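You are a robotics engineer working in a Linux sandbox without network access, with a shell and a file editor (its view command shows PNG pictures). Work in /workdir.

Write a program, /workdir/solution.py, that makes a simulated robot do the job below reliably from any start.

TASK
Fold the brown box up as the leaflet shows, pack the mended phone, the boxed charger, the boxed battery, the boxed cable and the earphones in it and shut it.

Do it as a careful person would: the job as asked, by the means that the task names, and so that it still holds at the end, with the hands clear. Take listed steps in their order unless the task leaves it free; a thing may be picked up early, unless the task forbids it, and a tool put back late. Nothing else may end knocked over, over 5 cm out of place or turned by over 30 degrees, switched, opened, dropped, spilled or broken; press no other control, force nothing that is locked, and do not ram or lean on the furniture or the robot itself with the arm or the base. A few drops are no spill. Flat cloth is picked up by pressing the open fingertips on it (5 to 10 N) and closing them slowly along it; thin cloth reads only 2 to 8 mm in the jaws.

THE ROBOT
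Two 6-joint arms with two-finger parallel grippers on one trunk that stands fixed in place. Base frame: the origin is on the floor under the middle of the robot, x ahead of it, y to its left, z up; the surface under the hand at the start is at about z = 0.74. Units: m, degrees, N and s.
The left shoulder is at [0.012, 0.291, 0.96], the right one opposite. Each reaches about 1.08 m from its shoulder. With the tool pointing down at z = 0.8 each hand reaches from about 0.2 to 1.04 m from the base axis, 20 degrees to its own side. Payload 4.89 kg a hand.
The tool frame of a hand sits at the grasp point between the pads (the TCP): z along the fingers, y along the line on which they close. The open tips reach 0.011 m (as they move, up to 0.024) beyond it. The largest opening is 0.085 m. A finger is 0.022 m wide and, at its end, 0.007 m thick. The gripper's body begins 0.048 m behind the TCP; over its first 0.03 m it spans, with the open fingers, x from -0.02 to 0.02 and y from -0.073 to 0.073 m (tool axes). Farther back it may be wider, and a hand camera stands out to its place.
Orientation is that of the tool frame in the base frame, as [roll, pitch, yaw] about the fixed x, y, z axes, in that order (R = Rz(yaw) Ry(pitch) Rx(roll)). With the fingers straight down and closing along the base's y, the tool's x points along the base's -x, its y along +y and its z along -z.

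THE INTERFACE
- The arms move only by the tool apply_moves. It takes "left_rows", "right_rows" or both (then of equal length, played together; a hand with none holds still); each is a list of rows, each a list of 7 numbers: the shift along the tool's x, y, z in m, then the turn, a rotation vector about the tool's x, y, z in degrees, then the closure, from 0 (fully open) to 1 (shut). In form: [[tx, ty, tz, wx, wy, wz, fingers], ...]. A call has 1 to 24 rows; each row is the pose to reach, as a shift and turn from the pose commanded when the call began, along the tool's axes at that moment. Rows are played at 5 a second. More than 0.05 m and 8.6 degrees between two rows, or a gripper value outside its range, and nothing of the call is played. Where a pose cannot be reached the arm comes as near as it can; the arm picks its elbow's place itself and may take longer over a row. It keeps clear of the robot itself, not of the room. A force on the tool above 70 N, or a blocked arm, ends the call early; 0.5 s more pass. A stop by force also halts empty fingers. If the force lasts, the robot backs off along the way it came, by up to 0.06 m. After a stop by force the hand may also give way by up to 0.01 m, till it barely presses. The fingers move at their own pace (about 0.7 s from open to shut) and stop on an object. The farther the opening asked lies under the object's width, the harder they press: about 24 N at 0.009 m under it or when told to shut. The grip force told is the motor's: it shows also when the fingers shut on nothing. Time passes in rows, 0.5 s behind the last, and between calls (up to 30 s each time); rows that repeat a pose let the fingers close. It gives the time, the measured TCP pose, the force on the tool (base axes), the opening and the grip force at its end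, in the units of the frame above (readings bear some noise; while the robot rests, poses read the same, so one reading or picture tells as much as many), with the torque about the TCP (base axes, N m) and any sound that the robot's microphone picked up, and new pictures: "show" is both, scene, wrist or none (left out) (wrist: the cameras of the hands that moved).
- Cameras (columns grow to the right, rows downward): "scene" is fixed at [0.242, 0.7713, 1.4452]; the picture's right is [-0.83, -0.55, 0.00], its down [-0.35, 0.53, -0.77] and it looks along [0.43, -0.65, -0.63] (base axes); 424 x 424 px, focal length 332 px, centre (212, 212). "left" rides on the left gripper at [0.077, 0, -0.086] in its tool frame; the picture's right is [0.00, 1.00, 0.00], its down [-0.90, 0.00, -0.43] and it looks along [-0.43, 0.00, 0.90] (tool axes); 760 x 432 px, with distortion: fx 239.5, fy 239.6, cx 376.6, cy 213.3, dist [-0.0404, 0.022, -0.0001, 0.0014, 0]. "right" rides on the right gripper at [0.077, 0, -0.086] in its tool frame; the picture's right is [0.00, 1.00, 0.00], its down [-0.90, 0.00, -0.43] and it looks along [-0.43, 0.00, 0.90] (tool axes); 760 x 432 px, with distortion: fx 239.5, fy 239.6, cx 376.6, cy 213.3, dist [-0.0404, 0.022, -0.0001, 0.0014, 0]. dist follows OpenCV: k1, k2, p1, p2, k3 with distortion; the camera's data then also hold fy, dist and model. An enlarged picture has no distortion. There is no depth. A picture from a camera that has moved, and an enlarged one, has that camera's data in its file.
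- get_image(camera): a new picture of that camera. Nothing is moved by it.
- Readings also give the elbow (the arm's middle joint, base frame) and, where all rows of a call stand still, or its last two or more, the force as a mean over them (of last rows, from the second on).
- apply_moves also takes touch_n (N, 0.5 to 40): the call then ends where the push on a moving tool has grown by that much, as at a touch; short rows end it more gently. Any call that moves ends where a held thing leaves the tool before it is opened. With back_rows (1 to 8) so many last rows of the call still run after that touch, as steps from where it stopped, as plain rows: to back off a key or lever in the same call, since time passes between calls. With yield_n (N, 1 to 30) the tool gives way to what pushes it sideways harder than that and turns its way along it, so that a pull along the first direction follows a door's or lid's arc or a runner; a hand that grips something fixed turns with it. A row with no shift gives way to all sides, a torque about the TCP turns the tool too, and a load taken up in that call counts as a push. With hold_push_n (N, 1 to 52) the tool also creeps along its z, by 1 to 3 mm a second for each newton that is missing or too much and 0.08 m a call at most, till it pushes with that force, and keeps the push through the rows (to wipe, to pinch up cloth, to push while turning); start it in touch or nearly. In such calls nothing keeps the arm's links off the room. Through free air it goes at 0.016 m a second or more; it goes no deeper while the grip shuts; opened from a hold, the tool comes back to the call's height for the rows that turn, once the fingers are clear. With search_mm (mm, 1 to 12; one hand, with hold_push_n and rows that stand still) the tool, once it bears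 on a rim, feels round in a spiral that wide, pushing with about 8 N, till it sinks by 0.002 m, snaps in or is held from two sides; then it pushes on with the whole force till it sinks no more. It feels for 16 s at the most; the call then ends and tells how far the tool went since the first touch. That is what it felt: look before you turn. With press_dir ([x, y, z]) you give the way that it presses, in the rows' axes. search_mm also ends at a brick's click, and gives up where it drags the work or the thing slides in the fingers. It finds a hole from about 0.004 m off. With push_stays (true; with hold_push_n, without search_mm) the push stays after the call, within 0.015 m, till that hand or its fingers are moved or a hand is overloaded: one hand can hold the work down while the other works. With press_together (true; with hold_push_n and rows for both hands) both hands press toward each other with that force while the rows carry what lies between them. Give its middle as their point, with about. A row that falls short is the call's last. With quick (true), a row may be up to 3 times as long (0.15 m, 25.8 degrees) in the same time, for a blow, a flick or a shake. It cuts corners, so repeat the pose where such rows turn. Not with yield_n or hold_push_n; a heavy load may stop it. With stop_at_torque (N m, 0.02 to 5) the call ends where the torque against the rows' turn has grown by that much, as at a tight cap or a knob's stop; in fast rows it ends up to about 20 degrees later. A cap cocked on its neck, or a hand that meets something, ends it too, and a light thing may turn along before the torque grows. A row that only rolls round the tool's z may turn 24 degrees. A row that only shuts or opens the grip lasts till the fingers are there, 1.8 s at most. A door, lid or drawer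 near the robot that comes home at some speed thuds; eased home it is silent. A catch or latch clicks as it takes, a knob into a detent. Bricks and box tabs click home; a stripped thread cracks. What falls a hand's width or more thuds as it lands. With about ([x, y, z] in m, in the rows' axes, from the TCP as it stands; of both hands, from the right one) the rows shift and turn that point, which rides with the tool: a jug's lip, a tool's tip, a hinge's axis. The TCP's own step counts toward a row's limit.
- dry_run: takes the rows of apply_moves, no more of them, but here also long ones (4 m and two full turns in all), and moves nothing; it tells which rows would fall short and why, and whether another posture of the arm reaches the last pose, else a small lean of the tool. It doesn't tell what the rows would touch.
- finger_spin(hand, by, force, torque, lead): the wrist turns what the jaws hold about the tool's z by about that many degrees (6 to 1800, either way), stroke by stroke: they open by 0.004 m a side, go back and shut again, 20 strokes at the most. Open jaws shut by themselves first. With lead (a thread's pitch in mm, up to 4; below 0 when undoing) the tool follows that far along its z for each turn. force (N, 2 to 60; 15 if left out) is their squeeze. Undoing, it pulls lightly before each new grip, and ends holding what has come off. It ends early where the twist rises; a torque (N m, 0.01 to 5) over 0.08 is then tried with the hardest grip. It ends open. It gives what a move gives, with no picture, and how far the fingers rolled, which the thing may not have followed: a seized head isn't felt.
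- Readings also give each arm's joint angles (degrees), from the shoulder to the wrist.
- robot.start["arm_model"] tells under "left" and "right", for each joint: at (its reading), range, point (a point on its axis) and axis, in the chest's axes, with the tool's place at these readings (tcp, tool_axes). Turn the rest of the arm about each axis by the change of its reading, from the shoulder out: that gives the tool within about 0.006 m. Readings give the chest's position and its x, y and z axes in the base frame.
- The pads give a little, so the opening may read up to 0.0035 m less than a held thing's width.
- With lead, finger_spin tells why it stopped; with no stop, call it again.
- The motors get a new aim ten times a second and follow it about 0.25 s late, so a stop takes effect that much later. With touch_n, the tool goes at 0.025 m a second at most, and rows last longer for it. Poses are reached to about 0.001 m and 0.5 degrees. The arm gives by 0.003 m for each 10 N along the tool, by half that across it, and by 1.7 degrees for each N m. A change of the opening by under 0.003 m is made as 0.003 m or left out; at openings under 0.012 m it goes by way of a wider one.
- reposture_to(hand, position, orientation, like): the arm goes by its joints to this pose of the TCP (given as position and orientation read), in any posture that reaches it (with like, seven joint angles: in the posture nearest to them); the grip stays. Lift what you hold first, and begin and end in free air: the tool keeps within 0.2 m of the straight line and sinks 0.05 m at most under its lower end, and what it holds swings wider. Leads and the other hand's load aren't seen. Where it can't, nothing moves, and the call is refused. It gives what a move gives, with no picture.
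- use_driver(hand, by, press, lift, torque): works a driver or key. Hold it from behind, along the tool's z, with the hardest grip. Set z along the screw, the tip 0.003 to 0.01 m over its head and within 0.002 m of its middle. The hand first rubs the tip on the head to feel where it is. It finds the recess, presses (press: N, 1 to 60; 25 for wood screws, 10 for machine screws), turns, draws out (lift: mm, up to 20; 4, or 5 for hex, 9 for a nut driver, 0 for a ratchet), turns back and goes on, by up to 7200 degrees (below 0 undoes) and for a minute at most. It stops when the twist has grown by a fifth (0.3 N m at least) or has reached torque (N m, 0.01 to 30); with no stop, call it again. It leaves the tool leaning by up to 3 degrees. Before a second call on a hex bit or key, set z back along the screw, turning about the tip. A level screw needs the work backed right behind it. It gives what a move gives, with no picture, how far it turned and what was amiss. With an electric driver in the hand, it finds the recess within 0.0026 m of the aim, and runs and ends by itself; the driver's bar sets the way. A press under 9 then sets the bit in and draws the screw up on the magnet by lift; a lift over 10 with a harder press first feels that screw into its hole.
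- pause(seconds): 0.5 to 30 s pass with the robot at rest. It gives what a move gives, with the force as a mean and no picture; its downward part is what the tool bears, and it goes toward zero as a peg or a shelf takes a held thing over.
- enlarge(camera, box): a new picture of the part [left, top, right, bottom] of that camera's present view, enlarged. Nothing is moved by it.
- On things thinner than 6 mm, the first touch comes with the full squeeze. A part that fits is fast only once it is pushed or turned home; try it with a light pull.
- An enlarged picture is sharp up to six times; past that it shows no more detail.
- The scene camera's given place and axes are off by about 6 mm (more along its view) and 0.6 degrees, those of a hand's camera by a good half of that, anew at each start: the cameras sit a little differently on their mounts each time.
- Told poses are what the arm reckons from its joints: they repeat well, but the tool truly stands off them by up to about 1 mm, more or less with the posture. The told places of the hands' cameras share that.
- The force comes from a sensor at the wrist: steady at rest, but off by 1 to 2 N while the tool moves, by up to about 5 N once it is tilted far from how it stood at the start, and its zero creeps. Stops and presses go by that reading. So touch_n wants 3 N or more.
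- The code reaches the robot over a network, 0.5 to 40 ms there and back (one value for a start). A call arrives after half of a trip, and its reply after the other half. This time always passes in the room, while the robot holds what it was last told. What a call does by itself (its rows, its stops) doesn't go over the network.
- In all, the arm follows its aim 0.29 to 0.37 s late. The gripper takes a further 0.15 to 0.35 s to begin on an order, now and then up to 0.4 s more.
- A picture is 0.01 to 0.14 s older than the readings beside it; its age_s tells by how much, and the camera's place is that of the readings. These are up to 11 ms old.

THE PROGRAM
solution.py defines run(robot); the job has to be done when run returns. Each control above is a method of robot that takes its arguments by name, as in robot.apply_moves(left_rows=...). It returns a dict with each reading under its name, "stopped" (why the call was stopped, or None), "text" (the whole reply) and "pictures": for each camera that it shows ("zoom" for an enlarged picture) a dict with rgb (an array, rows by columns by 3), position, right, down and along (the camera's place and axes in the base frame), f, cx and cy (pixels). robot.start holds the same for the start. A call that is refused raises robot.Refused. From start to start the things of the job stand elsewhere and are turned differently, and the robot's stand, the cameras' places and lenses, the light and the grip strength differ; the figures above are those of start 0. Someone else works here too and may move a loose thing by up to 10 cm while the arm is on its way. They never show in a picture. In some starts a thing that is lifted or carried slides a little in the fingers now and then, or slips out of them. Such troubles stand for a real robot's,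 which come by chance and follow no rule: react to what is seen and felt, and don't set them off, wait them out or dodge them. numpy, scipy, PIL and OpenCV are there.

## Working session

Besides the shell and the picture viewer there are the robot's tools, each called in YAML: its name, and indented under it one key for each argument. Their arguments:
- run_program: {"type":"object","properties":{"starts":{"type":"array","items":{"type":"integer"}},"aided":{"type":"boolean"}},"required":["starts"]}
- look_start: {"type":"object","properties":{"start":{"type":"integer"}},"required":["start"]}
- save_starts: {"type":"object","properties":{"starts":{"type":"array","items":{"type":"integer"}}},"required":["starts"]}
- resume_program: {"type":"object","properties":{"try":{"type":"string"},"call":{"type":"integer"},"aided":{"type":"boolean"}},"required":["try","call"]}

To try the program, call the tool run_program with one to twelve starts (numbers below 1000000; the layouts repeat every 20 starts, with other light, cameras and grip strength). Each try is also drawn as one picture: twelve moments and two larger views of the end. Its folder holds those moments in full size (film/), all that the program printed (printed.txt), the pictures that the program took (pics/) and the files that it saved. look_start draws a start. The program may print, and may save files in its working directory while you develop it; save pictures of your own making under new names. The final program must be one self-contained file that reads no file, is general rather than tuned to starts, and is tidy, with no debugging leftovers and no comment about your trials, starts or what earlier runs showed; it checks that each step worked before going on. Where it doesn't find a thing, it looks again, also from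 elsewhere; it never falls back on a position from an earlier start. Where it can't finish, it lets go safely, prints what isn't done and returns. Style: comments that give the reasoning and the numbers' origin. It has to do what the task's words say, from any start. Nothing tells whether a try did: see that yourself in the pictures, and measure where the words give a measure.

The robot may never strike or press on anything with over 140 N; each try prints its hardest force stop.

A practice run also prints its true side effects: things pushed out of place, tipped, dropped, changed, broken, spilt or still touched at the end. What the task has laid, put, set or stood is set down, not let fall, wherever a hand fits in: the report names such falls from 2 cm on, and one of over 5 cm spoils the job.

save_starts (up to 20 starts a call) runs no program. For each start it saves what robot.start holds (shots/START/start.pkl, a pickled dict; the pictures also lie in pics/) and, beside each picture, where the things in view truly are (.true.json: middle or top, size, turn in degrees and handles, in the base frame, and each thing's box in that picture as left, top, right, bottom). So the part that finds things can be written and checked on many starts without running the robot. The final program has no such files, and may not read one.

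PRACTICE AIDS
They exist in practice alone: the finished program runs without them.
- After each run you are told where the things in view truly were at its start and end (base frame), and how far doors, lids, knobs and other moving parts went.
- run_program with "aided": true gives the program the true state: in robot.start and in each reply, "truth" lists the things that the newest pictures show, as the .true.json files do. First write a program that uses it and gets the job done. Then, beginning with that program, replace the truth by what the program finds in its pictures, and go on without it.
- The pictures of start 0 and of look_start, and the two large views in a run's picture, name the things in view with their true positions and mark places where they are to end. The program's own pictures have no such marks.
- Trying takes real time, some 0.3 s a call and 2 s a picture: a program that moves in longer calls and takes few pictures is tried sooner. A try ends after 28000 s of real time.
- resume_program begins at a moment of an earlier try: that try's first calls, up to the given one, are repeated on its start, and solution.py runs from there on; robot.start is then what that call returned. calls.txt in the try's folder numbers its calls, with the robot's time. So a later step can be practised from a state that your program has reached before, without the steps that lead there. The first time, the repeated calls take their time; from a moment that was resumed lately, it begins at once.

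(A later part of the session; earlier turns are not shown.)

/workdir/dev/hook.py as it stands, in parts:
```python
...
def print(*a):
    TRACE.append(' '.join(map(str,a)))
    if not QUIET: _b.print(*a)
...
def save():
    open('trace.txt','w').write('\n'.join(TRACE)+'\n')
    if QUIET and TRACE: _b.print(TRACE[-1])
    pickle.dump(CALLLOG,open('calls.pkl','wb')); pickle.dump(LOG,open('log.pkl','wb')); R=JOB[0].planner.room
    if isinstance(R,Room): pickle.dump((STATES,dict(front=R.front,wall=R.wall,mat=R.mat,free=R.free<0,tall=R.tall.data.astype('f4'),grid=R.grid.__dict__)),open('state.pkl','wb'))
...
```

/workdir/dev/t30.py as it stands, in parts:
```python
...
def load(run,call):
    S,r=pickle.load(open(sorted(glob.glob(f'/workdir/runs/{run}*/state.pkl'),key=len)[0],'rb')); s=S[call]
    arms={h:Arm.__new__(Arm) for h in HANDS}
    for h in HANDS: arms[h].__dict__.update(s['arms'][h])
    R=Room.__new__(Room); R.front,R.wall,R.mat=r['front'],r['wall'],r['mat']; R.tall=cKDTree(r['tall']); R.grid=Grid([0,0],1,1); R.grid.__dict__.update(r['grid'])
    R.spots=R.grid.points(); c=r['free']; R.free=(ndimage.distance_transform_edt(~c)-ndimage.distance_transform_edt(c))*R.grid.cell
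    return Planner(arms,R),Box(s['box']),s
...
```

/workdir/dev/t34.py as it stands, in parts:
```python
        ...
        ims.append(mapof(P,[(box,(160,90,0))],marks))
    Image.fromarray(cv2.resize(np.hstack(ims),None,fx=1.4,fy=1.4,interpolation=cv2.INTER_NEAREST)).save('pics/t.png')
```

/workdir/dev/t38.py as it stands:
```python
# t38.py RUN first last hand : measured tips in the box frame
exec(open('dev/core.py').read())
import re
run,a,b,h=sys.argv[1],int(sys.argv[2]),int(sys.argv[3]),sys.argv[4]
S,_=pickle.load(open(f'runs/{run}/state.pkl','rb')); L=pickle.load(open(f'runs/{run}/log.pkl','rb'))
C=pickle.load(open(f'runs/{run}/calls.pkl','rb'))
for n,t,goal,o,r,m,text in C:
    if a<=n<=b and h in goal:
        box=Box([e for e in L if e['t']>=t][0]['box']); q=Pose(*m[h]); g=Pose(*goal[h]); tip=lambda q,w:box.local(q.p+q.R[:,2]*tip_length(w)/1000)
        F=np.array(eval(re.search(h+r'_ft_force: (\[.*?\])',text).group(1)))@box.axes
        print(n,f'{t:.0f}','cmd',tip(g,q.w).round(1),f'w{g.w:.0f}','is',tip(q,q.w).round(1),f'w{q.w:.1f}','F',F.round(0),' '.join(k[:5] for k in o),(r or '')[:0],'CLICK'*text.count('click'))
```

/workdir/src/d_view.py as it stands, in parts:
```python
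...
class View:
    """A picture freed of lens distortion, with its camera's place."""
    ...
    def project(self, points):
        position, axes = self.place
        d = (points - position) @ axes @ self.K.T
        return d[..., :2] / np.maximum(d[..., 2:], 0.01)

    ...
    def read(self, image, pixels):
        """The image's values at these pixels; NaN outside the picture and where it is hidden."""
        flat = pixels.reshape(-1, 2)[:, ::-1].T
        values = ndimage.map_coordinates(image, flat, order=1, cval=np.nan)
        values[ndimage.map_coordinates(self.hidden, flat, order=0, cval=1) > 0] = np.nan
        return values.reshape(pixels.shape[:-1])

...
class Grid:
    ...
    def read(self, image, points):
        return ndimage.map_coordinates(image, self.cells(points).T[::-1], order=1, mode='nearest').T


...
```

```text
truly, at the end (base frame, m): brown box middle [0.56, -0.038, 0.741], turned -88.0 degrees; brown box inside top [0.562, -0.038, 0.743], turned -88.0 degrees; small black mat middle [0.613, -0.359, 0.743], turned -106.0 degrees; brown box right side middle [0.564, -0.149, 0.764], turned to 90.0 degrees (shut 90.0, open 0.0); brown box right lid wing middle [0.566, -0.145, 0.767], turned to 87.6 degrees (shut 90.0, open 0.0); brown box wall top middle [0.481, -0.04, 0.787], turned to 86.4 degrees (shut 90.0, open 0.0); brown box left side middle [0.556, 0.074, 0.764], turned to 90.2 degrees (shut 90.0, open 0.0); brown box left lid wing middle [0.558, 0.07, 0.767], turned to 87.7 degrees (shut 90.0, open 0.0); brown box front wall middle [0.478, -0.04, 0.764], turned to 89.4 degrees (shut 90.0, open 0.0); brown box inner wall middle [0.485, -0.04, 0.765], turned to 92.7 degrees (shut 90.0, open 0.0); brown box lid flap middle [0.493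, -0.04, 0.765], turned to 102.8 degrees (shut 90.0, open 0.0); brown box lid middle [0.565, -0.037, 0.784], turned to 91.0 degrees (shut 90.0, open 0.0); white plug middle [0.627, 0.619, 0.751], turned -90.0 degrees; white lead middle [0.534, 0.665, 0.749]
truly, parts that move: brown box left side turns from 90 (shut) to 0 (open) degrees: 0 at the start, 0 to 159.5 on the way, 90.2 at the end; brown box left back ear turns from 90 (shut) to 0 (open) degrees: 0 at the start, -74.2 to 148 on the way, 90 at the end; brown box left front ear turns from 90 (shut) to 0 (open) degrees: 0 at the start, -74.2 to 147.7 on the way, 89.6 at the end; brown box back wall turns from 90 (shut) to 0 (open) degrees: -0 at the start, -0.1 to 90.5 on the way, 90.5 at the end; brown box front wall turns from 90 (shut) to 0 (open) degrees: -0 at the start, -0 to 90.7 on the way, 89.4 at the end; brown box wall top turns from 90 (shut) to 0 (open) degrees: -0 at the start, -0 to 98.5 on the way, 86.4 at the end; brown box inner wall turns from 90 (shut) to 0 (open) degrees: -0 at the start, -0 to 110.9 on the way, 92.7 at the end; brown box left lid wing turns from 90 (shut) to 0 (open) degrees: 0 at the start, 0 to 102 on the way, 87.7 at the end
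The box is folded, packed and shut.

start 33: the program ran to its end; ended at 1048 s after 429 calls; force stops 0; side effects: none; picture: runs/088_start33/film.png
truly, at the start (base frame, m): brown box middle [0.641, -0.051, 0.741], turned -61.0 degrees; mended phone middle [0.86, -0.431, 0.754], turned 87.0 degrees; brown box inside top [0.643, -0.05, 0.743], turned -61.0 degrees; boxed charger middle [0.768, -0.446, 0.758], turned 80.0 degrees; boxed battery middle [0.78, -0.341, 0.754], turned 89.0 degrees; boxed cable middle [0.679, -0.436, 0.755], turned 86.0 degrees; earphones middle [0.691, -0.331, 0.755], turned 78.0 degrees; brown box left back ear middle [0.666, 0.117, 0.741], turned to 0.0 degrees (shut 90.0, open 0.0); brown box left side middle [0.575, 0.066, 0.741], turned to 0.0 degrees (shut 90.0, open 0.0); brown box back wall middle [0.732, 0.001, 0.741], turned to -0.0 degrees (shut 90.0, open 0.0); brown box left lid wing middle [0.76, 0.159, 0.741], turned to 0.0 degrees (shut 90.0, open 0.0); brown box left front ear middle [0.482, 0.014, 0.741], turned to -0.0 degrees (shut 90.0, open 0.0); brown box lid middle [0.818, 0.049, 0.741], turned to 0.0 degrees (shut 90.0, open 0.0); brown box front wall middle [0.55, -0.102, 0.741], turned to -0.0 degrees (shut 90.0, open 0.0); brown box wall top middle [0.528, -0.115, 0.741], turned to -0.0 degrees (shut 90.0, open 0.0); brown box inner wall middle [0.506, -0.127, 0.741], turned to 0.0 degrees (shut 90.0, open 0.0)
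truly, at the end (base frame, m): brown box middle [0.621, -0.052, 0.741], turned -61.0 degrees; brown box wall top middle [0.552, -0.09, 0.787], turned to 87.1 degrees (shut 90.0, open 0.0); brown box front wall middle [0.549, -0.092, 0.764], turned to 89.4 degrees (shut 90.0, open 0.0); brown box inner wall middle [0.556, -0.088, 0.765], turned to 92.0 degrees (shut 90.0, open 0.0); brown box right lid wing middle [0.675, -0.146, 0.768], turned to 87.6 degrees (shut 90.0, open 0.0); brown box right side middle [0.675, -0.15, 0.764], turned to 90.0 degrees (shut 90.0, open 0.0); brown box left side middle [0.567, 0.045, 0.764], turned to 90.0 degrees (shut 90.0, open 0.0); brown box left lid wing middle [0.571, 0.043, 0.768], turned to 87.6 degrees (shut 90.0, open 0.0); brown box lid middle [0.625, -0.05, 0.785], turned to 90.6 degrees (shut 90.0, open 0.0); white plug middle [0.627, 0.619, 0.751], turned -90.0 degrees; small black mat middle [0.769, -0.39, 0.743], turned 84.0 degrees; white lead middle [0.533, 0.665, 0.749]; brown box left back ear middle [0.648, 0.061, 0.764], turned to 90.0 degrees (shut 90.0, open 0.0)
truly, parts that move: brown box left back ear turns from 90 (shut) to 0 (open) degrees: 0 at the start, -75.6 to 145.5 on the way, 90 at the end; brown box left side turns from 90 (shut) to 0 (open) degrees: 0 at the start, 0 to 159.9 on the way, 90 at the end; brown box back wall turns from 90 (shut) to 0 (open) degrees: -0 at the start, -0.1 to 90.5 on the way, 90.5 at the end; brown box left lid wing turns from 90 (shut) to 0 (open) degrees: 0 at the start, 0 to 102.8 on the way, 87.6 at the end; brown box left front ear turns from 90 (shut) to 0 (open) degrees: -0 at the start, -75.6 to 143.8 on the way, 89.6 at the end; brown box lid turns from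 90 (shut) to 0 (open) degrees: 0 at the start, 0 to 90.6 on the way, 90.6 at the end; brown box front wall turns from 90 (shut) to 0 (open) degrees: -0 at the start, -0 to 90.6 on the way, 89.4 at the end; brown box wall top turns from 90 (shut) to 0 (open) degrees: -0 at the start, -0 to 98.5 on the way, 87.1 at the end
The box is folded, packed and shut.

start 35: the program ran to its end; ended at 1392 s after 567 calls; force stops 0; side effects: none; picture: runs/088_start35/film.png
truly, at the start (base frame, m): brown box middle [0.561, 0.025, 0.741], turned -102.0 degrees; mended phone middle [0.653, -0.287, 0.754], turned -129.0 degrees; brown box inside top [0.563, 0.024, 0.743], turned -102.0 degrees; boxed charger middle [0.736, -0.33, 0.758], turned -136.0 degrees; boxed battery middle [0.665, -0.407, 0.754], turned -127.0 degrees; boxed cable middle [0.803, -0.39, 0.755], turned -130.0 degrees; earphones middle [0.732, -0.468, 0.755], turned -138.0 degrees; brown box left side middle [0.588, 0.156, 0.741], turned to 0.0 degrees (shut 90.0, open 0.0); brown box front wall middle [0.459, 0.046, 0.741], turned to -0.0 degrees (shut 90.0, open 0.0); brown box wall top middle [0.434, 0.051, 0.741], turned to -0.0 degrees (shut 90.0, open 0.0); brown box left front ear middle [0.483, 0.177, 0.741], turned to -0.0 degrees (shut 90.0, open 0.0); brown box back wall middle [0.663, 0.004, 0.741], turned to -0.0 degrees (shut 90.0, open 0.0); brown box left back ear middle [0.69, 0.135, 0.741], turned to 0.0 degrees (shut 90.0, open 0.0); brown box inner wall middle [0.409, 0.056, 0.741], turned to -0.0 degrees (shut 90.0, open 0.0); small black mat middle [0.703, -0.374, 0.743], turned -132.0 degrees; brown box right side middle [0.534, -0.107, 0.741],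 turned to 0.0 degrees (shut 90.0, open 0.0)
truly, at the end (base frame, m): brown box middle [0.547, 0.011, 0.741], turned -103.0 degrees; brown box inside top [0.549, 0.01, 0.743], turned -103.0 degrees; white plug middle [0.577, 0.569, 0.751], turned -90.0 degrees; white lead middle [0.483, 0.615, 0.749]; small black mat middle [0.703, -0.374, 0.743], turned -132.0 degrees; mini computer middle [0.692, 0.597, 0.774], turned -90.0 degrees; white plug middle [0.577, 0.661, 0.751], turned -90.0 degrees; brown box left side middle [0.572, 0.119, 0.764], turned to 90.1 degrees (shut 90.0, open 0.0); brown box left lid wing middle [0.573, 0.115, 0.767], turned to 87.7 degrees (shut 90.0, open 0.0); yellow plug middle [0.579, 0.709, 0.752], turned -90.0 degrees; brown box right side middle [0.522, -0.098, 0.764], turned to 90.0 degrees (shut 90.0, open 0.0); brown box right lid wing middle [0.525, -0.095, 0.767], turned to 87.6 degrees (shut 90.0, open 0.0)
truly, parts that move: brown box left side turns from 90 (shut) to 0 (open) degrees: 0 at the start, 0 to 159.5 on the way, 90.1 at the end; brown box front wall turns from 90 (shut) to 0 (open) degrees: -0 at the start, -0 to 90.6 on the way, 89.4 at the end; brown box wall top turns from 90 (shut) to 0 (open) degrees: -0 at the start, -0 to 98.5 on the way, 85.2 at the end; brown box left front ear turns from 90 (shut) to 0 (open) degrees: -0 at the start, -74.4 to 140.3 on the way, 89.6 at the end; brown box back wall turns from 90 (shut) to 0 (open) degrees: -0 at the start, -0.1 to 90.5 on the way, 90.5 at the end; brown box left back ear turns from 90 (shut) to 0 (open) degrees: 0 at the start, -74.3 to 144.1 on the way, 90 at the end; brown box inner wall turns from 90 (shut) to 0 (open) degrees: -0 at the start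, -0 to 110.6 on the way, 93.8 at the end; brown box right side turns from 90 (shut) to 0 (open) degrees: 0 at the start, 0 to 160.1 on the way, 90 at the end
The box is folded, packed and shut.

start 36: the program ran to its end; ended at 1165 s after 471 calls; force stops 0; side effects: none; picture: runs/088_start36/film.png
truly, at the start (base frame, m): brown box middle [0.69, 0.054, 0.741], turned -96.0 degrees; mended phone middle [0.748, -0.405, 0.754], turned 4.0 degrees; brown box inside top [0.692, 0.054, 0.743], turned -96.0 degrees; boxed charger middle [0.722, -0.315, 0.758], turned -3.0 degrees; boxed battery middle [0.827, -0.314, 0.754], turned 6.0 degrees; boxed cable middle [0.721, -0.225, 0.755], turned 3.0 degrees; earphones middle [0.826, -0.224, 0.755], turned -5.0 degrees; brown box left front ear middle [0.599, 0.198, 0.741], turned to -0.0 degrees (shut 90.0, open 0.0); brown box front wall middle [0.587, 0.065, 0.741], turned to -0.0 degrees (shut 90.0, open 0.0); brown box wall top middle [0.561, 0.068, 0.741], turned to -0.0 degrees (shut 90.0, open 0.0); brown box inner wall middle [0.536, 0.07, 0.741], turned to 0.0 degrees (shut 90.0, open 0.0); brown box left side middle [0.705, 0.187, 0.741], turned to 0.0 degrees (shut 90.0, open 0.0); small black mat middle [0.777, -0.31, 0.743], turned 1.0 degrees; brown box right front ear middle [0.57, -0.068, 0.741], turned to -0.0 degrees (shut 90.0, open 0.0); brown box right side middle [0.676, -0.08, 0.741], turned to 0.0 degrees (shut 90.0, open 0.0); brown box left back ear middle [0.808, 0.176, 0.741], turned to 0.0 degrees (shut 90.0, open 0.0)
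truly, at the end (base frame, m): brown box middle [0.643, 0.1, 0.741], turned -116.0 degrees; brown box wall top middle [0.572, 0.135, 0.787], turned to 84.9 degrees (shut 90.0, open 0.0); white lead middle [0.583, 0.665, 0.749]; brown box front wall middle [0.569, 0.137, 0.764], turned to 89.4 degrees (shut 90.0, open 0.0); brown box inner wall middle [0.576, 0.134, 0.765], turned to 94.1 degrees (shut 90.0, open 0.0); white plug middle [0.677, 0.619, 0.751], turned -90.0 degrees; brown box left side middle [0.692, 0.201, 0.764], turned to 89.3 degrees (shut 90.0, open 0.0); brown box left lid wing middle [0.693, 0.196, 0.766], turned to 87.5 degrees (shut 90.0, open 0.0); brown box right side middle [0.593, 0.0, 0.764], turned to 89.3 degrees (shut 90.0, open 0.0)
truly, parts that move: brown box left front ear turns from 90 (shut) to 0 (open) degrees: -0 at the start, -74.9 to 144.7 on the way, 89.6 at the end; brown box front wall turns from 90 (shut) to 0 (open) degrees: -0 at the start, -0 to 90.6 on the way, 89.4 at the end; brown box wall top turns from 90 (shut) to 0 (open) degrees: -0 at the start, -0 to 98.5 on the way, 84.9 at the end; brown box inner wall turns from 90 (shut) to 0 (open) degrees: 0 at the start, 0 to 110.5 on the way, 94.1 at the end; brown box left side turns from 90 (shut) to 0 (open) degrees: 0 at the start, 0 to 159.7 on the way, 89.3 at the end; brown box right front ear turns from 90 (shut) to 0 (open) degrees: -0 at the start, -73.8 to 144.2 on the way, 89.6 at the end; brown box right side turns from 90 (shut) to 0 (open) degrees: 0 at the start, 0 to 159.4 on the way, 89.3 at the end; brown box left back ear turns from 90 (shut) to 0 (open) degrees: 0 at the start, -74.9 to 147.1 on the way, 90 at the end
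The box is folded, packed and shut.

start 39: the program ran to its end; ended at 1054 s after 425 calls; force stops 0; side effects: none; picture: runs/088_start39/film.png
truly, at the start (base frame, m): brown box middle [0.591, 0.065, 0.741], turned -125.0 degrees; mended phone middle [0.58, -0.243, 0.754], turned 178.0 degrees; brown box inside top [0.593, 0.064, 0.743], turned -125.0 degrees; boxed charger middle [0.596, -0.335, 0.758], turned 171.0 degrees; boxed battery middle [0.492, -0.325, 0.754], turned 180.0 degrees; boxed cable middle [0.588, -0.424, 0.755], turned 177.0 degrees; earphones middle [0.484, -0.415, 0.755], turned 169.0 degrees; brown box back wall middle [0.677, 0.006, 0.741], turned to -0.0 degrees (shut 90.0, open 0.0); brown box right back ear middle [0.6, -0.104, 0.741], turned to 0.0 degrees (shut 90.0, open 0.0); small black mat middle [0.541, -0.335, 0.743], turned 175.0 degrees; brown box right side middle [0.515, -0.045, 0.741], turned to 0.0 degrees (shut 90.0, open 0.0); brown box lid middle [0.758, -0.051, 0.741], turned to 0.0 degrees (shut 90.0, open 0.0); brown box left back ear middle [0.753, 0.116, 0.741], turned to 0.0 degrees (shut 90.0, open 0.0); brown box left side middle [0.668, 0.175, 0.741], turned to 0.0 degrees (shut 90.0, open 0.0); brown box front wall middle [0.506, 0.124, 0.741], turned to -0.0 degrees (shut 90.0, open 0.0); brown box right lid wing middle [0.69, -0.155, 0.741], turned to 0.0 degrees (shut 90.0, open 0.0)
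truly, at the end (base frame, m): brown box middle [0.587, 0.036, 0.741], turned -95.0 degrees; small black mat middle [0.541, -0.335, 0.743], turned 175.0 degrees; white plug middle [0.527, 0.619, 0.751], turned -90.0 degrees; white lead middle [0.434, 0.665, 0.749]; mini computer middle [0.642, 0.647, 0.774], turned -90.0 degrees; brown box right side middle [0.576, -0.075, 0.764], turned to 90.3 degrees (shut 90.0, open 0.0); brown box right lid wing middle [0.579, -0.072, 0.768], turned to 87.7 degrees (shut 90.0, open 0.0); brown box left side middle [0.597, 0.147, 0.764], turned to 89.3 degrees (shut 90.0, open 0.0); brown box left lid wing middle [0.598, 0.143, 0.768], turned to 87.5 degrees (shut 90.0, open 0.0); white plug middle [0.527, 0.711, 0.751], turned -90.0 degrees
truly, parts that move: brown box back wall turns from 90 (shut) to 0 (open) degrees: -0 at the start, -0.1 to 90.5 on the way, 90.5 at the end; brown box right back ear turns from 90 (shut) to 0 (open) degrees: 0 at the start, -75.7 to 146.4 on the way, 90 at the end; brown box right side turns from 90 (shut) to 0 (open) degrees: 0 at the start, 0 to 160 on the way, 90.3 at the end; brown box lid turns from 90 (shut) to 0 (open) degrees: 0 at the start, -0.9 to 90.4 on the way, 90.4 at the end; brown box left back ear turns from 90 (shut) to 0 (open) degrees: 0 at the start, -73.7 to 140.6 on the way, 90 at the end; brown box left side turns from 90 (shut) to 0 (open) degrees: 0 at the start, 0 to 159.4 on the way, 89.3 at the end; brown box front wall turns from 90 (shut) to 0 (open) degrees: -0 at the start, -0 to 90.7 on the way, 89.4 at the end; brown box right lid wing turns from 90 (shut) to 0 (open) degrees: 0 at the start, 0 to 102 on the way, 87.7 at the end
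The box is folded, packed and shut.

start 27: the program ran to its end; ended at 1225 s after 455 calls; force stops 0; side effects: none; picture: runs/088_start27/film.png
truly, at the start (base frame, m): brown box middle [0.57, 0.38, 0.741], turned -63.0 degrees; mended phone middle [0.813, 0.176, 0.754], turned -91.0 degrees; brown box inside top [0.572, 0.38, 0.743], turned -63.0 degrees; boxed charger middle [0.905, 0.195, 0.758], turned -98.0 degrees; boxed battery middle [0.897, 0.09, 0.754], turned -89.0 degrees; boxed cable middle [0.994, 0.189, 0.755], turned -92.0 degrees; earphones middle [0.987, 0.084, 0.755], turned -100.0 degrees; brown box back wall middle [0.663, 0.428, 0.741], turned to -0.0 degrees (shut 90.0, open 0.0); brown box left back ear middle [0.6, 0.546, 0.741], turned to 0.0 degrees (shut 90.0, open 0.0); brown box left side middle [0.508, 0.499, 0.741], turned to 0.0 degrees (shut 90.0, open 0.0); brown box lid middle [0.751, 0.473, 0.741], turned to 0.0 degrees (shut 90.0, open 0.0); brown box left lid wing middle [0.696, 0.585, 0.741], turned to 0.0 degrees (shut 90.0, open 0.0); brown box right back ear middle [0.724, 0.309, 0.741], turned to 0.0 degrees (shut 90.0, open 0.0); brown box lid flap middle [0.835, 0.517, 0.741], turned to 0.0 degrees (shut 90.0, open 0.0); brown box front wall middle [0.478, 0.332, 0.741], turned to -0.0 degrees (shut 90.0, open 0.0); brown box left front ear middle [0.414, 0.449, 0.741], turned to -0.0 degrees (shut 90.0, open 0.0)
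truly, at the end (base frame, m): box folding leaflet middle [0.553, 0.886, 0.873], turned -48.0 degrees; brown box right lid wing middle [0.546, 0.522, 0.767], turned to 87.6 degrees (shut 90.0, open 0.0); brown box right side middle [0.547, 0.527, 0.764], turned to 90.0 degrees (shut 90.0, open 0.0); white plug middle [0.183, 0.846, 0.751], turned -45.0 degrees; mini computer middle [0.244, 0.947, 0.774], turned -45.0 degrees; brown box back wall middle [0.506, 0.395, 0.764], turned to 90.5 degrees (shut 90.0, open 0.0); brown box lid middle [0.579, 0.42, 0.785], turned to 90.8 degrees (shut 90.0, open 0.0); white lead middle [0.084, 0.812, 0.749]; white plug middle [0.118, 0.911, 0.751], turned -45.0 degrees; brown box wall top middle [0.657, 0.446, 0.787], turned to 88.9 degrees (shut 90.0, open 0.0)
truly, parts that move: brown box back wall turns from 90 (shut) to 0 (open) degrees: -0 at the start, -0.2 to 90.5 on the way, 90.5 at the end; brown box left back ear turns from 90 (shut) to 0 (open) degrees: 0 at the start, -75.8 to 139.8 on the way, 90 at the end; brown box left side turns from 90 (shut) to 0 (open) degrees: 0 at the start, 0 to 160 on the way, 89.3 at the end; brown box lid turns from 90 (shut) to 0 (open) degrees: 0 at the start, 0 to 90.8 on the way, 90.8 at the end; brown box left lid wing turns from 90 (shut) to 0 (open) degrees: 0 at the start, 0 to 104.3 on the way, 87.5 at the end; brown box right back ear turns from 90 (shut) to 0 (open) degrees: 0 at the start, -37.7 to 144.9 on the way, 90 at the end; brown box lid flap turns from 90 (shut) to 0 (open) degrees: 0 at the start, 0 to 168.6 on the way, 101.1 at the end; brown box front wall turns from 90 (shut) to 0 (open) degrees: -0 at the start, -0 to 90.7 on the way, 89.3 at the end
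The box is folded, packed and shut.
```

```bash
cd /workdir && sed -n '/^packing it/,$p' runs/088_start25/trace.txt | cut -c1-170; cat src/f_things.py
```

```text
packing it #273
   spot pho:1/1 cha:1/0 bat:0/0 cab:1/-1 ear:1/-1
757 #276 mended phone right (1, 1, 0, 4) 20 t0 (46, 38, 270) score 30
   spot pho:1/0
   w 42.9 g 18
   spot pho:2/0
787 #292 boxed charger right (0, -1, 0, 4) 20 t0 (-18, 0, 270) score 26
   spot cha:1/0
   w 55.7 g 8
   spot cha:2/0
816 #308 boxed battery right (1, 1, 12, 4) 20 t0 (-18, -65, 270) score 27
   spot bat:1/0
   w 40.0 g 20
   spot bat:1/1
847 #324 boxed cable right (1, 1, 0, 4) 20 t0 (-18, 65, 270) score 29
   spot cab:1/-1
   w 37.7 g 9
   stop 865.0 stopped in row 10 (right hand): the held thing left the tool; the comm
boxed cable: the right hand was stopped: stopped in row 10 (right hand): the held thing left the tool; the commanded pose is now the measured one
   spot pho:- cha:- bat:- cab:- ear:1/0
   spot pho:- cha:- bat:- cab:- ear:1/0
   spot pho:1/0 cha:0/1 bat:1/1 cab:- ear:-
   spot pho:2/0 cha:1/1 bat:0/-2 cab:- ear:1/27
   spot pho:- cha:- bat:- cab:- ear:1/0
   spot pho:- cha:- bat:- cab:- ear:1/0
   spot pho:- cha:- bat:1/-2 cab:- ear:-
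   spot pho:- cha:- bat:- cab:- ear:1/0
the boxed cable was not found
916 #356 earphones right (1, 1, 24, np.int64(9)) 20 t0 (-18, 65, 270) score 23
   spot ear:1/0
   w 39.7 g 8
   spot ear:6/0
   spot pho:2/0 cha:1/1 bat:1/1 cab:- ear:1/-1
   spot cab:-
963 #378 boxed cable right (1, 1, 0, 4) 20 t0 (42, -44, 270) score 22
   spot cab:-
boxed cable: it is no longer where it was
   spot pho:- cha:- bat:- cab:- ear:-
   spot pho:- cha:- bat:- cab:- ear:-
   spot pho:1/0 cha:0/1 bat:1/2 cab:- ear:1/-1
   spot pho:2/0 cha:1/1 bat:0/-2 cab:- ear:1/0
   spot pho:- cha:- bat:- cab:- ear:-
   spot pho:- cha:- bat:- cab:- ear:-
   spot pho:- cha:- bat:1/-2 cab:- ear:-
   spot pho:- cha:- bat:- cab:- ear:-
the boxed cable was not found
   spot pho:1/-1 cha:0/1 bat:1/2 cab:- ear:0/-1
   spot cab:-
1024 #403 boxed cable right (1, 1, 0, 4) 20 t0 (42, -44, 270) score 24
   spot cab:-
boxed cable: it is no longer where it was
   spot pho:- cha:- bat:- cab:- ear:-
   spot pho:- cha:- bat:- cab:- ear:-
   spot pho:1/0 cha:0/1 bat:1/2 cab:- ear:1/-1
   spot pho:2/0 cha:1/1 bat:0/-2 cab:- ear:1/-1
   spot pho:- cha:- bat:- cab:- ear:-
   spot pho:- cha:- bat:- cab:- ear:-
   spot pho:- cha:- bat:1/-2 cab:- ear:-
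   spot pho:- cha:- bat:- cab:- ear:-
the boxed cable was not found
   spot pho:2/0 cha:0/1 bat:1/2 cab:- ear:0/-1
   spot cab:-
packing it: not in the box: boxed cable
packing it #429
1088 #429 mended phone left (1, 1, 0, 4) 12 t0 (46, 38, 270) score 26
   spot pho:2/0
   w 42.9 g 16
   spot pho:3/0
1114 #445 boxed charger left (1, 1, -34, np.int64(14)) 12 t0 (-18, 0, 270) score 14
   spot cha:3/1
   w 41.5 g 8
   spot cha:3/1
1140 #461 boxed battery right (1, 1, 12, 4) 20 t5 (-18, -65, 270) score 22
   spot bat:1/1
   w 40.9 g 20
   spot bat:1/1
1171 #478 boxed cable right (1, 1, 0, np.int64(9)) 20 t0 (42, -50, 270) score 15
   spot cab:-
boxed cable: it is no longer where it was
   spot pho:- cha:- bat:- cab:- ear:-
   spot pho:- cha:- bat:- cab:- ear:-
   spot pho:1/-1 cha:0/1 bat:0/1 cab:- ear:2/-1
   spot pho:2/0 cha:2/-1 bat:1/1 cab:- ear:2/-1
   spot pho:- cha:- bat:- cab:- ear:-
   spot pho:- cha:- bat:- cab:- ear:-
   spot pho:- cha:- bat:2/1 cab:- ear:-
   spot pho:- cha:- bat:- cab:- ear:-
the boxed cable was not found
1212 #497 earphones left (1, 1, 0, np.int64(9)) 12 t0 (-18, 65, 270) score 22
   spot ear:3/0
   w 39.7 g 8
   spot ear:3/0
   spot pho:1/0 cha:1/1 bat:1/1 cab:- ear:0/0
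   spot cab:208/-2
shutting it #521
1268   after l err=[-1.8, 0.4],0.1 wt=82/88 bw=42/41 l=6/6 lbe=94/86 lw=59/58 rw=55/59
1309   after l err=[-0.3, -0.2],-0.2 wt=82/88 bw=91/90 l=59/60 f=92/101 lw=88/87 rw=87/99
1338   after l err=[-2.1, -0.0],-0.3 wt=82/88 bw=91/90 l=89/91 f=92/100 lw=90/88 rw=89/99
The box is folded, packed and shut.
# ---------------------------------------------------------------------------------------------- seeing the things

# Colours are measured against the bare bench: log(red / green), log(blue / green), and the least and the most of
# log(brightness), which runs from shade to full light.
BENCH, ON_MAT = (0, 0, -0.7, 0.1), (-0.02, 0.05, -1.6, -0.85)
BROWN, SHADED = (0.14, -0.2, -0.9, -0.1), (0.21, -0.3, -1.7, -0.7)
WHITE, DARK = (-0.02, 0.06, -0.1, 0.4), (0, 0.05, -1.7, -0.8)

# Size in mm, and the prints on top, each as its x and y spans (shares of the size) and its colour, painted in turn.
Kind = namedtuple('Kind', 'size flank prints')


def carton(size, colour, stripe):
    """A coloured carton with its name across the top and the brand in a stripe; lettering blurs to a mixed colour."""
    red, blue, dim, bright = colour
    mixed = (0.55 * red, 0.55 * blue, -0.85, -0.25) if stripe is DARK else (0.3 * red, 0.3 * blue, -0.3, 0.3)
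    name = (0.85 * red, 0.85 * blue, dim - 0.4, bright + 0.1)
    return Kind(size, (red, blue, dim - 0.7, bright - 0.15), [
        ((-0.5, 0.5), (-0.5, 0.5), colour), ((-0.42, 0.42), (-0.2, 0.05), name),
        ((-0.5, 0.5), (0.2, 0.5), stripe), ((-0.34, 0.34), (0.26, 0.43), mixed)])


KINDS = {   # in the task's order
    'mended phone': Kind((104, 43, 16), (-0.55, 0.63, -1.6, -0.5), [
        ((-0.5, 0.5), (-0.5, 0.5), (-0.55, 0.63, -1.0, -0.3)), ((0.05, 0.43), (-0.39, 0.39), (0, 0.05, -2, 0.5))]),
    'boxed charger': carton((56, 42, 24), (-0.06, -0.26, -0.25, 0.2), DARK),
    'boxed battery': carton((56, 40, 16), (0.38, -0.68, -0.55, -0.1), DARK),
    'boxed cable': carton((52, 38, 19), WHITE, DARK),
    'earphones': carton((44, 40, 19), (0.33, 0.55, -0.55, 0.0), WHITE),
}


class Thing(namedtuple('Thing', 'name foot yaw')):
    """One of the things to pack: the middle of its underside and the heading of its length."""

    @property
    def size(self):
        return np.array(KINDS[self.name].size)

    @property
    def axes(self):
        return turn(Z, self.yaw)

    def world(self, points):
        return self.foot + np.asarray(points) @ self.axes.T / 1000

    def corners(self):
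        return self.world(self.size * list(itertools.product((-0.5, 0.5), (-0.5, 0.5), (0, 1))))

    def distance(self, points):
        beyond = abs((points - self.foot) @ self.axes - Z * self.size / 2000) - self.size / 2000
        return np.linalg.norm(np.maximum(beyond, 0), axis=-1)

    def sole(self):
        """Points all over the underside."""
        return self.world(self.size * list(itertools.product(np.linspace(-0.5, 0.5, 7), np.linspace(-0.5, 0.5, 4), [0])))

    def gripped(self, hold, spare, tilt=0):
        """The hand round it, with spare mm between the pads and it.

        hold: the axis that the jaws close along and which way round, the tool's lean about that axis, and how
        high (mm) the pads' lowest corner stays over the ground. tilt leans the tool along that axis instead.
        """
        across, flip, slope, clear = hold
        jaws, w = flip * self.axes[:, across], self.size[across]
        R, corner = lean(jaws, tilt) @ lean(np.cross(Z, jaws), slope) @ upright(jaws), 11 * np.sin(np.radians(slope))
        tip = Z * (clear + abs(corner) + abs(tilt) * 0.2) - np.cross(Z, jaws) * corner
        return Pose(self.foot + (tip - R[:, 2] * tip_length(w)) / 1000, R, w + spare)

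    def put(self, box, slot):
        u, v, spin = slot
        return self._replace(foot=box.world([u, v, CARD]), yaw=box['yaw'] + spin)

    def packed(self, box):
        """Whether it lies in the tray, clear of where the flap and the wings come down."""
        u, v, _ = box.local(self.corners()).T
        return u.min() > -63 and u.max() < 77 and abs(v).max() < 102


class Finder:
    """Finds the things in one picture, each by sliding its coloured outline over the picture as seen from above."""

    def __init__(self, view, box, room):
        self.view, self.box, self.room = view, box, room
        logs = np.log(cv2.GaussianBlur(view.rgb.astype(np.float32), (0, 0), 0.7) + 6)
        card, mat = silhouette(box, view.project, view.light.shape), np.zeros(view.light.shape, np.uint8)
        fill(mat, view.project(room.mat + Z * (MAT_TOP - TABLE)))
        spots = room.spots[::2, ::2].reshape(-1, 3)
        spots = spots[(room.depth(spots) > 0.01) & (spots @ room.wall[0] > room.wall[1] + 0.01)]
        pixels = view.project(spots)
        bare = np.flatnonzero(view.read((card | mat).astype(float), pixels) == 0)
        bare = bare[np.argsort(np.linalg.norm(spots[bare] - view.place[0], axis=1))[:2500]]
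        samples = np.array([view.read(logs[..., k], pixels[bare]) for k in range(3)]).T
        if len(samples) < 30:
            raise Failed('the picture shows no bench to judge colours by')
        red, green, blue = (logs - np.median(samples[samples.sum(1) >= np.median(samples.sum(1))], 0)).transpose(2, 0, 1)
        self.reading = red - green, blue - green, (red + green + blue) / 3
        # What lies behind a thing is known but for a few pixels, which helps with the white carton above all.
        self.ground = np.min([np.where(cv2.dilate(where.astype(np.uint8), np.ones((9, 9), np.uint8)), self.unlike(colour, 0.75), 6)
                              for colour, where in ((BENCH, (card | mat) == 0), (ON_MAT, mat), (BROWN, card), (SHADED, card))], 0)

    def unlike(self, colour, spread=1.0):
        """Per pixel its squared distance from a colour, in units of that colour's spread, up to 6."""
        red, blue, light = self.reading
        hue = np.hypot(red - colour[0], blue - colour[1]) / (0.08 + 0.16 * np.hypot(*colour[:2])) / spread
        return np.minimum(hue ** 2 + ((light - np.clip(light, *colour[2:])) / 0.15) ** 2, 6)

    def level(self, point):
        """The height of what a thing lies on there: tray, mat or bench."""
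        if (abs(self.box.local(point)[:2]) < (82, 112)).all():
            return TABLE + CARD / 1000
        on_mat = cv2.pointPolygonTest(self.room.mat[:, :2].astype(np.float32), tuple(map(float, point[:2])), False) > 0
        return MAT_TOP if on_mat else TABLE

    def match(self, thing, maps, reach, cell, yaws):
        """The best place within reach (m), and its gain: by how much the thing fits its pixels better than ground."""
        kind, eye, top = KINDS[thing.name], self.view.place[0], thing.world(Z * thing.size)[2]
        half = thing.size[0] / 2000 + 0.025
        grid, stencil = Grid(thing.foot, reach + half, cell), Grid(thing.foot, half, cell)
        spots = grid.points(top)
        pixels = self.view.project(spots).astype(np.float32)
        on_bench = (self.room.depth(spots) > -0.02) & (spots @ self.room.wall[0] > self.room.wall[1])
        gains = [cv2.remap(gain, pixels, None, cv2.INTER_LINEAR) * on_bench for gain in maps]
        found = []
        for yaw in yaws:
            turned = thing._replace(yaw=yaw)
            corners = turned.corners()
            cells = stencil.cells(eye + (corners - eye) * (top - eye[2]) / (corners[:, 2:] - eye[2]))
            painted = np.zeros((stencil.size, stencil.size), np.uint8)
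            fill(painted, cv2.convexHull(cells.astype(np.float32))[:, 0])
            for k, ((x0, x1), (y0, y1), _) in enumerate(kind.prints):
                fill(painted, stencil.cells(turned.world(thing.size * [[x0, y0, 0], [x1, y0, 0], [x1, y1, 0], [x0, y1, 0]])), k + 2)
            score = sum(cv2.matchTemplate(gain, (painted == k + 1).astype(np.float32), cv2.TM_CCORR)
                        for k, gain in enumerate(gains))
            _, best, _, place = cv2.minMaxLoc(score)
            foot = np.array([*(grid.corner + cell * (np.array(place) + stencil.size // 2)), 0])
            found.append((best, best / (painted > 0).sum(), turned._replace(foot=foot + Z * self.level(foot))))
        return max(found, key=lambda entry: entry[0])[:0:-1]

    def find(self, name, near, reach):
        """The likeliest place of a thing within reach (m) of a point, and its gain."""
        kind = KINDS[name]
        maps = [(self.ground - self.unlike(colour)).astype(np.float32)
                for colour in [kind.flank] + [colour for *_, colour in kind.prints]]
        near = np.array([*near[:2], self.level(near)])
        thing, _ = self.match(Thing(name, near, 0), maps, reach, 0.002, range(0, 360, 10))
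        thing, _ = self.match(thing, maps, 0.016, 0.001, thing.yaw + np.r_[-8:9:4, 172:189:4])
        return self.match(thing, maps, 0.003, 0.0005, thing.yaw + np.arange(-3, 3.1, 1))


# A thing in full view gains 3 to 5 of the possible 6, and chance patterns up to 2. The white carton on the pale
# bench gains no more than those, so a faint finding has to do once nothing better is seen anywhere.
CLEARLY, FAINTLY = 2.4, 1.2
```

View /workdir/runs/088_start25/film.png

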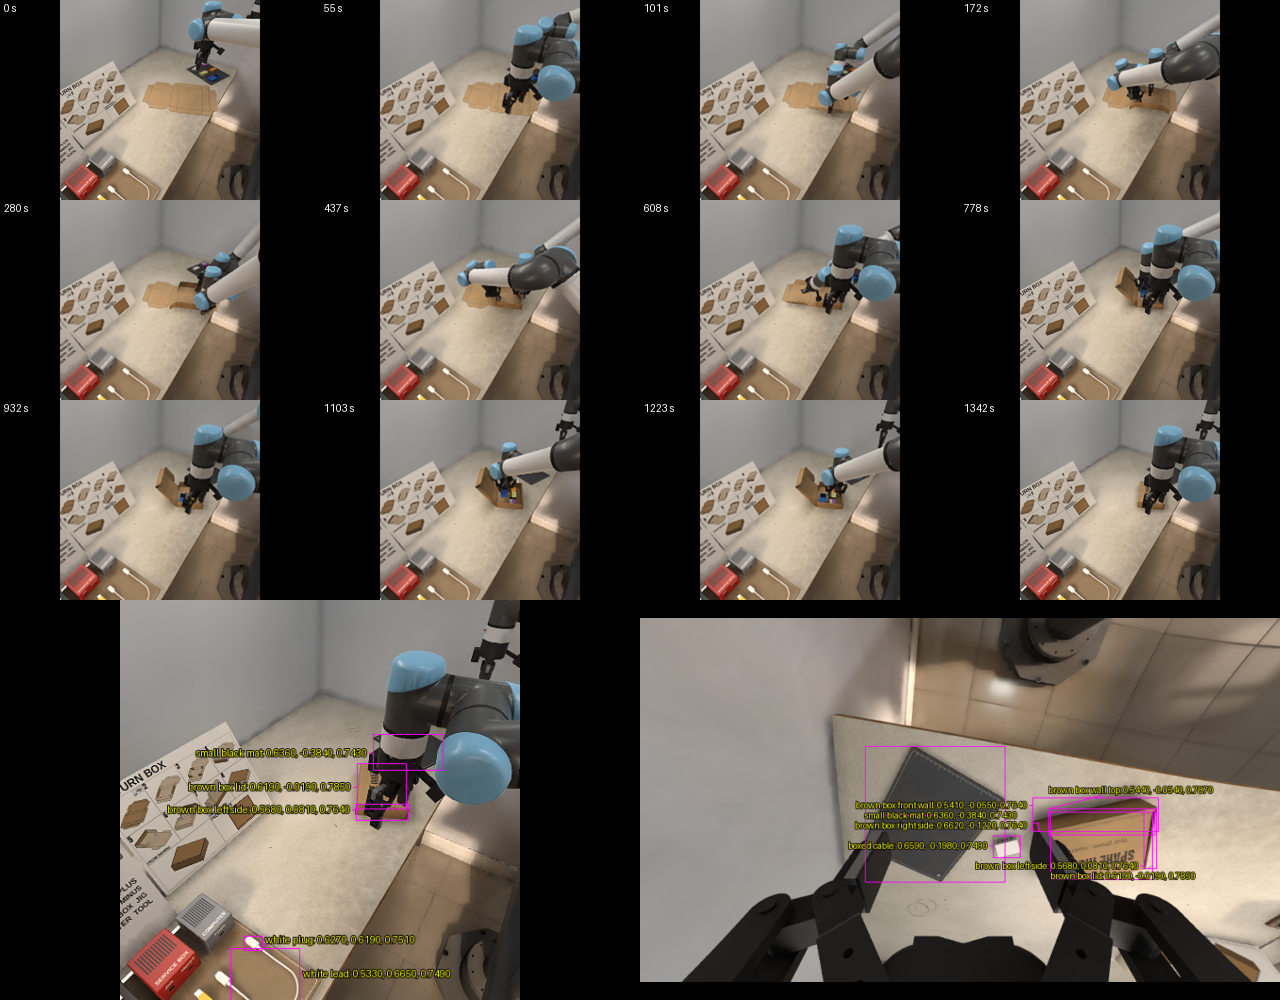

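```bash
cd /workdir && cat dev/t30.py | head -30; cat > dev/t41.py <<'E'
exec(open('dev/core.py').read())
L=pickle.load(open('runs/088_start25/log.pkl','rb'))
tiles=[]
for i,e in enumerate(L):
    if e['t']>860 and e['t']<920 or 1230<e['t']<1262:
        p=dict(e['picture']); p['rgb']=cv2.imdecode(np.frombuffer(p['rgb'],np.uint8),1)
        v=View(p,e['camera'],e['mounts']); px=v.project(np.array([[0.659,-0.198,0.759]]))[0]
        print(i,e['t'],e['camera'],e['by'][-3:],px.round(),e['truth'].get('boxed cable',{}).get('centre'))
        if e['camera']!='scene' and len(tiles)<6 and 0<px[0]<760 and 0<px[1]<432:
            im=p['rgb'].copy(); cv2.circle(im,tuple(int(a) for a in px),45,(255,0,0),1); cv2.putText(im,str(i),(5,20),0,.7,(255,255,0),2); tiles.append(im)
while len(tiles)<6: tiles.append(tiles[0]*0)
Image.fromarray(np.vstack([np.hstack(tiles[k:k+2]) for k in (0,2,4)])).save('pics/t.png')
print(L[-1]['truth']['boxed cable'])
E
python3 dev/t41.py; python3 dev/t38.py 088_start25 324 342 right | cut -c1-130; grep -n "^33[5-9] \|^340 " runs/088_start25/calls.txt
```

```text
exec(open('/workdir/dev/core.py').read())
def load(run,call):
    S,r=pickle.load(open(sorted(glob.glob(f'/workdir/runs/{run}*/state.pkl'),key=len)[0],'rb')); s=S[call]
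    arms={h:Arm.__new__(Arm) for h in HANDS}
    for h in HANDS: arms[h].__dict__.update(s['arms'][h])
    R=Room.__new__(Room); R.front,R.wall,R.mat=r['front'],r['wall'],r['mat']; R.tall=cKDTree(r['tall']); R.grid=Grid([0,0],1,1); R.grid.__dict__.update(r['grid'])
    R.spots=R.grid.points(); c=r['free']; R.free=(ndimage.distance_transform_edt(~c)-ndimage.distance_transform_edt(c))*R.grid.cell
    return Planner(arms,R),Box(s['box']),s
if __name__=='__main__':
    P,box,s=load('069_start10',259)
    st=BackWall(); plan=P.plan(st,box); print(plan)
    pin=P.arms[OTHER[plan.hand]].hull([pinning(box,plan.pin)])[0][0]
    def g(pose,tag):
        b=P.arms[plan.hand].hull([pose])[0][0]; d=np.linalg.norm(b[:,None]-pin[None],axis=-1)-Arm.RADII[:,None]-Arm.RADII[None]
        print(tag,round(d.min()*1000),np.unravel_index(d.argmin(),d.shape))
    for k in st.keys(box,plan.variant): g(k,'key')
    for a in np.linspace((2,3),(90,3),16): g(st.pinch(box,plan.variant,a),a)
57 884.0 right ['search', 'overlook', 'look'] [550.  79.] [0.659, -0.198, 0.749]
58 887.4 right ['search', 'overlook', 'look'] [531. 177.] [0.659, -0.198, 0.749]
59 892.1 right ['search', 'overlook', 'look'] [199. 101.] [0.659, -0.198, 0.749]
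60 897.0 right ['search', 'overlook', 'look'] [382. 184.] [0.659, -0.198, 0.749]
61 900.6 right ['search', 'overlook', 'look'] [459.  60.] [0.659, -0.198, 0.749]
62 906.3 right ['search', 'overlook', 'look'] [286. 366.] [0.659, -0.198, 0.749]
63 911.2 right ['search', 'overlook', 'look'] [224. 158.] [0.659, -0.198, 0.749]
64 916.2 right ['search', 'overlook', 'look'] [438. 367.] [0.659, -0.198, 0.749]
115 1234.2 left ['pack', 'bring', 'place'] [359. 389.] [0.659, -0.198, 0.749]
116 1234.2 scene ['pack', 'bring', 'place'] [288. 171.] [0.659, -0.198, 0.749]
117 1244.0 left ['main', 'pack', 'bring'] [359. 388.] [0.659, -0.198, 0.749]
118 1250.7 right ['unpacked', 'overlook', 'look'] [245.  51.] [0.659, -0.198, 0.749]
119 1258.3 left ['unpacked', 'overlook', 'look'] [373. 328.] [0.659, -0.198, 0.749]
{'name': 'boxed cable', 'centre': [0.659, -0.198, 0.749], 'size': [0.052, 0.038, 0.019], 'yaw': 118.0, 'tilt': 180, 'foot_top_z': [0.74, 0.759], 'stamp': 131}
325 851 cmd [ -40.9 -359.6   78.3] w58 is [ -41.5 -360.2   78.6] w58.0 F [-0.  2.  0.]   
327 853 cmd [ -42.  -360.8   57.3] w58 is [ -42.3 -361.    56.6] w58.0 F [-0.  1.  0.]   
328 855 cmd [ -42.  -360.8   18.3] w58 is [ -42.6 -361.    18. ] w58.0 F [-1.  1.  0.] touch  
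329 857 cmd [ -42.  -360.8   12.3] w58 is [ -42.6 -361.    12.2] w58.0 F [-1.  1. -0.] touch  
330 859 cmd [ -42.  -360.8   10. ] w33 is [ -42.7 -360.9   10. ] w37.7 F [-1.  1.  1.]   
331 861 cmd [ -42.  -360.8   25. ] w33 is [ -42.8 -360.9   24.6] w37.7 F [-1.  1. -0.]   
332 862 cmd [ -42.  -360.8   76. ] w33 is [ -42.7 -360.9   75.8] w37.7 F [-0.  1. -1.]   
333 865 cmd [-18.   65.   72.7] w33 is [-22.8 -20.7  73.5] w33.6 F [-1.  1.  0.]   
334 866 cmd [-22.8 -20.7  82.7] w33 is [-22.8 -21.   83. ] w33.6 F [-1.  1. -0.]   
335 869 cmd [ -42.  -360.8   75.7] w33 is [ -42.5 -361.7   75.9] w33.6 F [-1.  2.  0.]   
336 873 cmd [ -42.  -360.8   18.7] w33 is [ -42.4 -361.6   19. ] w33.6 F [-1.  1.  0.] touch  
337 875 cmd [ -42.  -360.8    0.7] w33 is [ -42.2 -361.7    7.9] w33.6 F [-0.  1.  1.] touch  
338 877 cmd [ -42.2 -361.7   10.6] w58 is [ -42.2 -361.7   10.6] w58.3 F [-1.  1.  0.]   
339 879 cmd [ -42.2 -361.7   78.3] w58 is [ -42.3 -361.    78.2] w58.3 F [-1.  1.  1.]   
340 880 cmd [ -42.2 -361.7   85.4] w58 is [ -42.5 -360.7   85.2] w58.3 F [0. 1. 0.]   
341 884 cmd [   6.5 -383.4  165.5] w85 is [   6.4 -383.1  165.8] w85.0 F [-1. -0. -0.]   
335:335 869.0 s apply_moves
336:336 872.7 s apply_moves
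337:337 874.8 s apply_moves
338:338 876.7 s apply_moves
339:339 878.8 s apply_moves
340:340 879.9 s apply_moves
```

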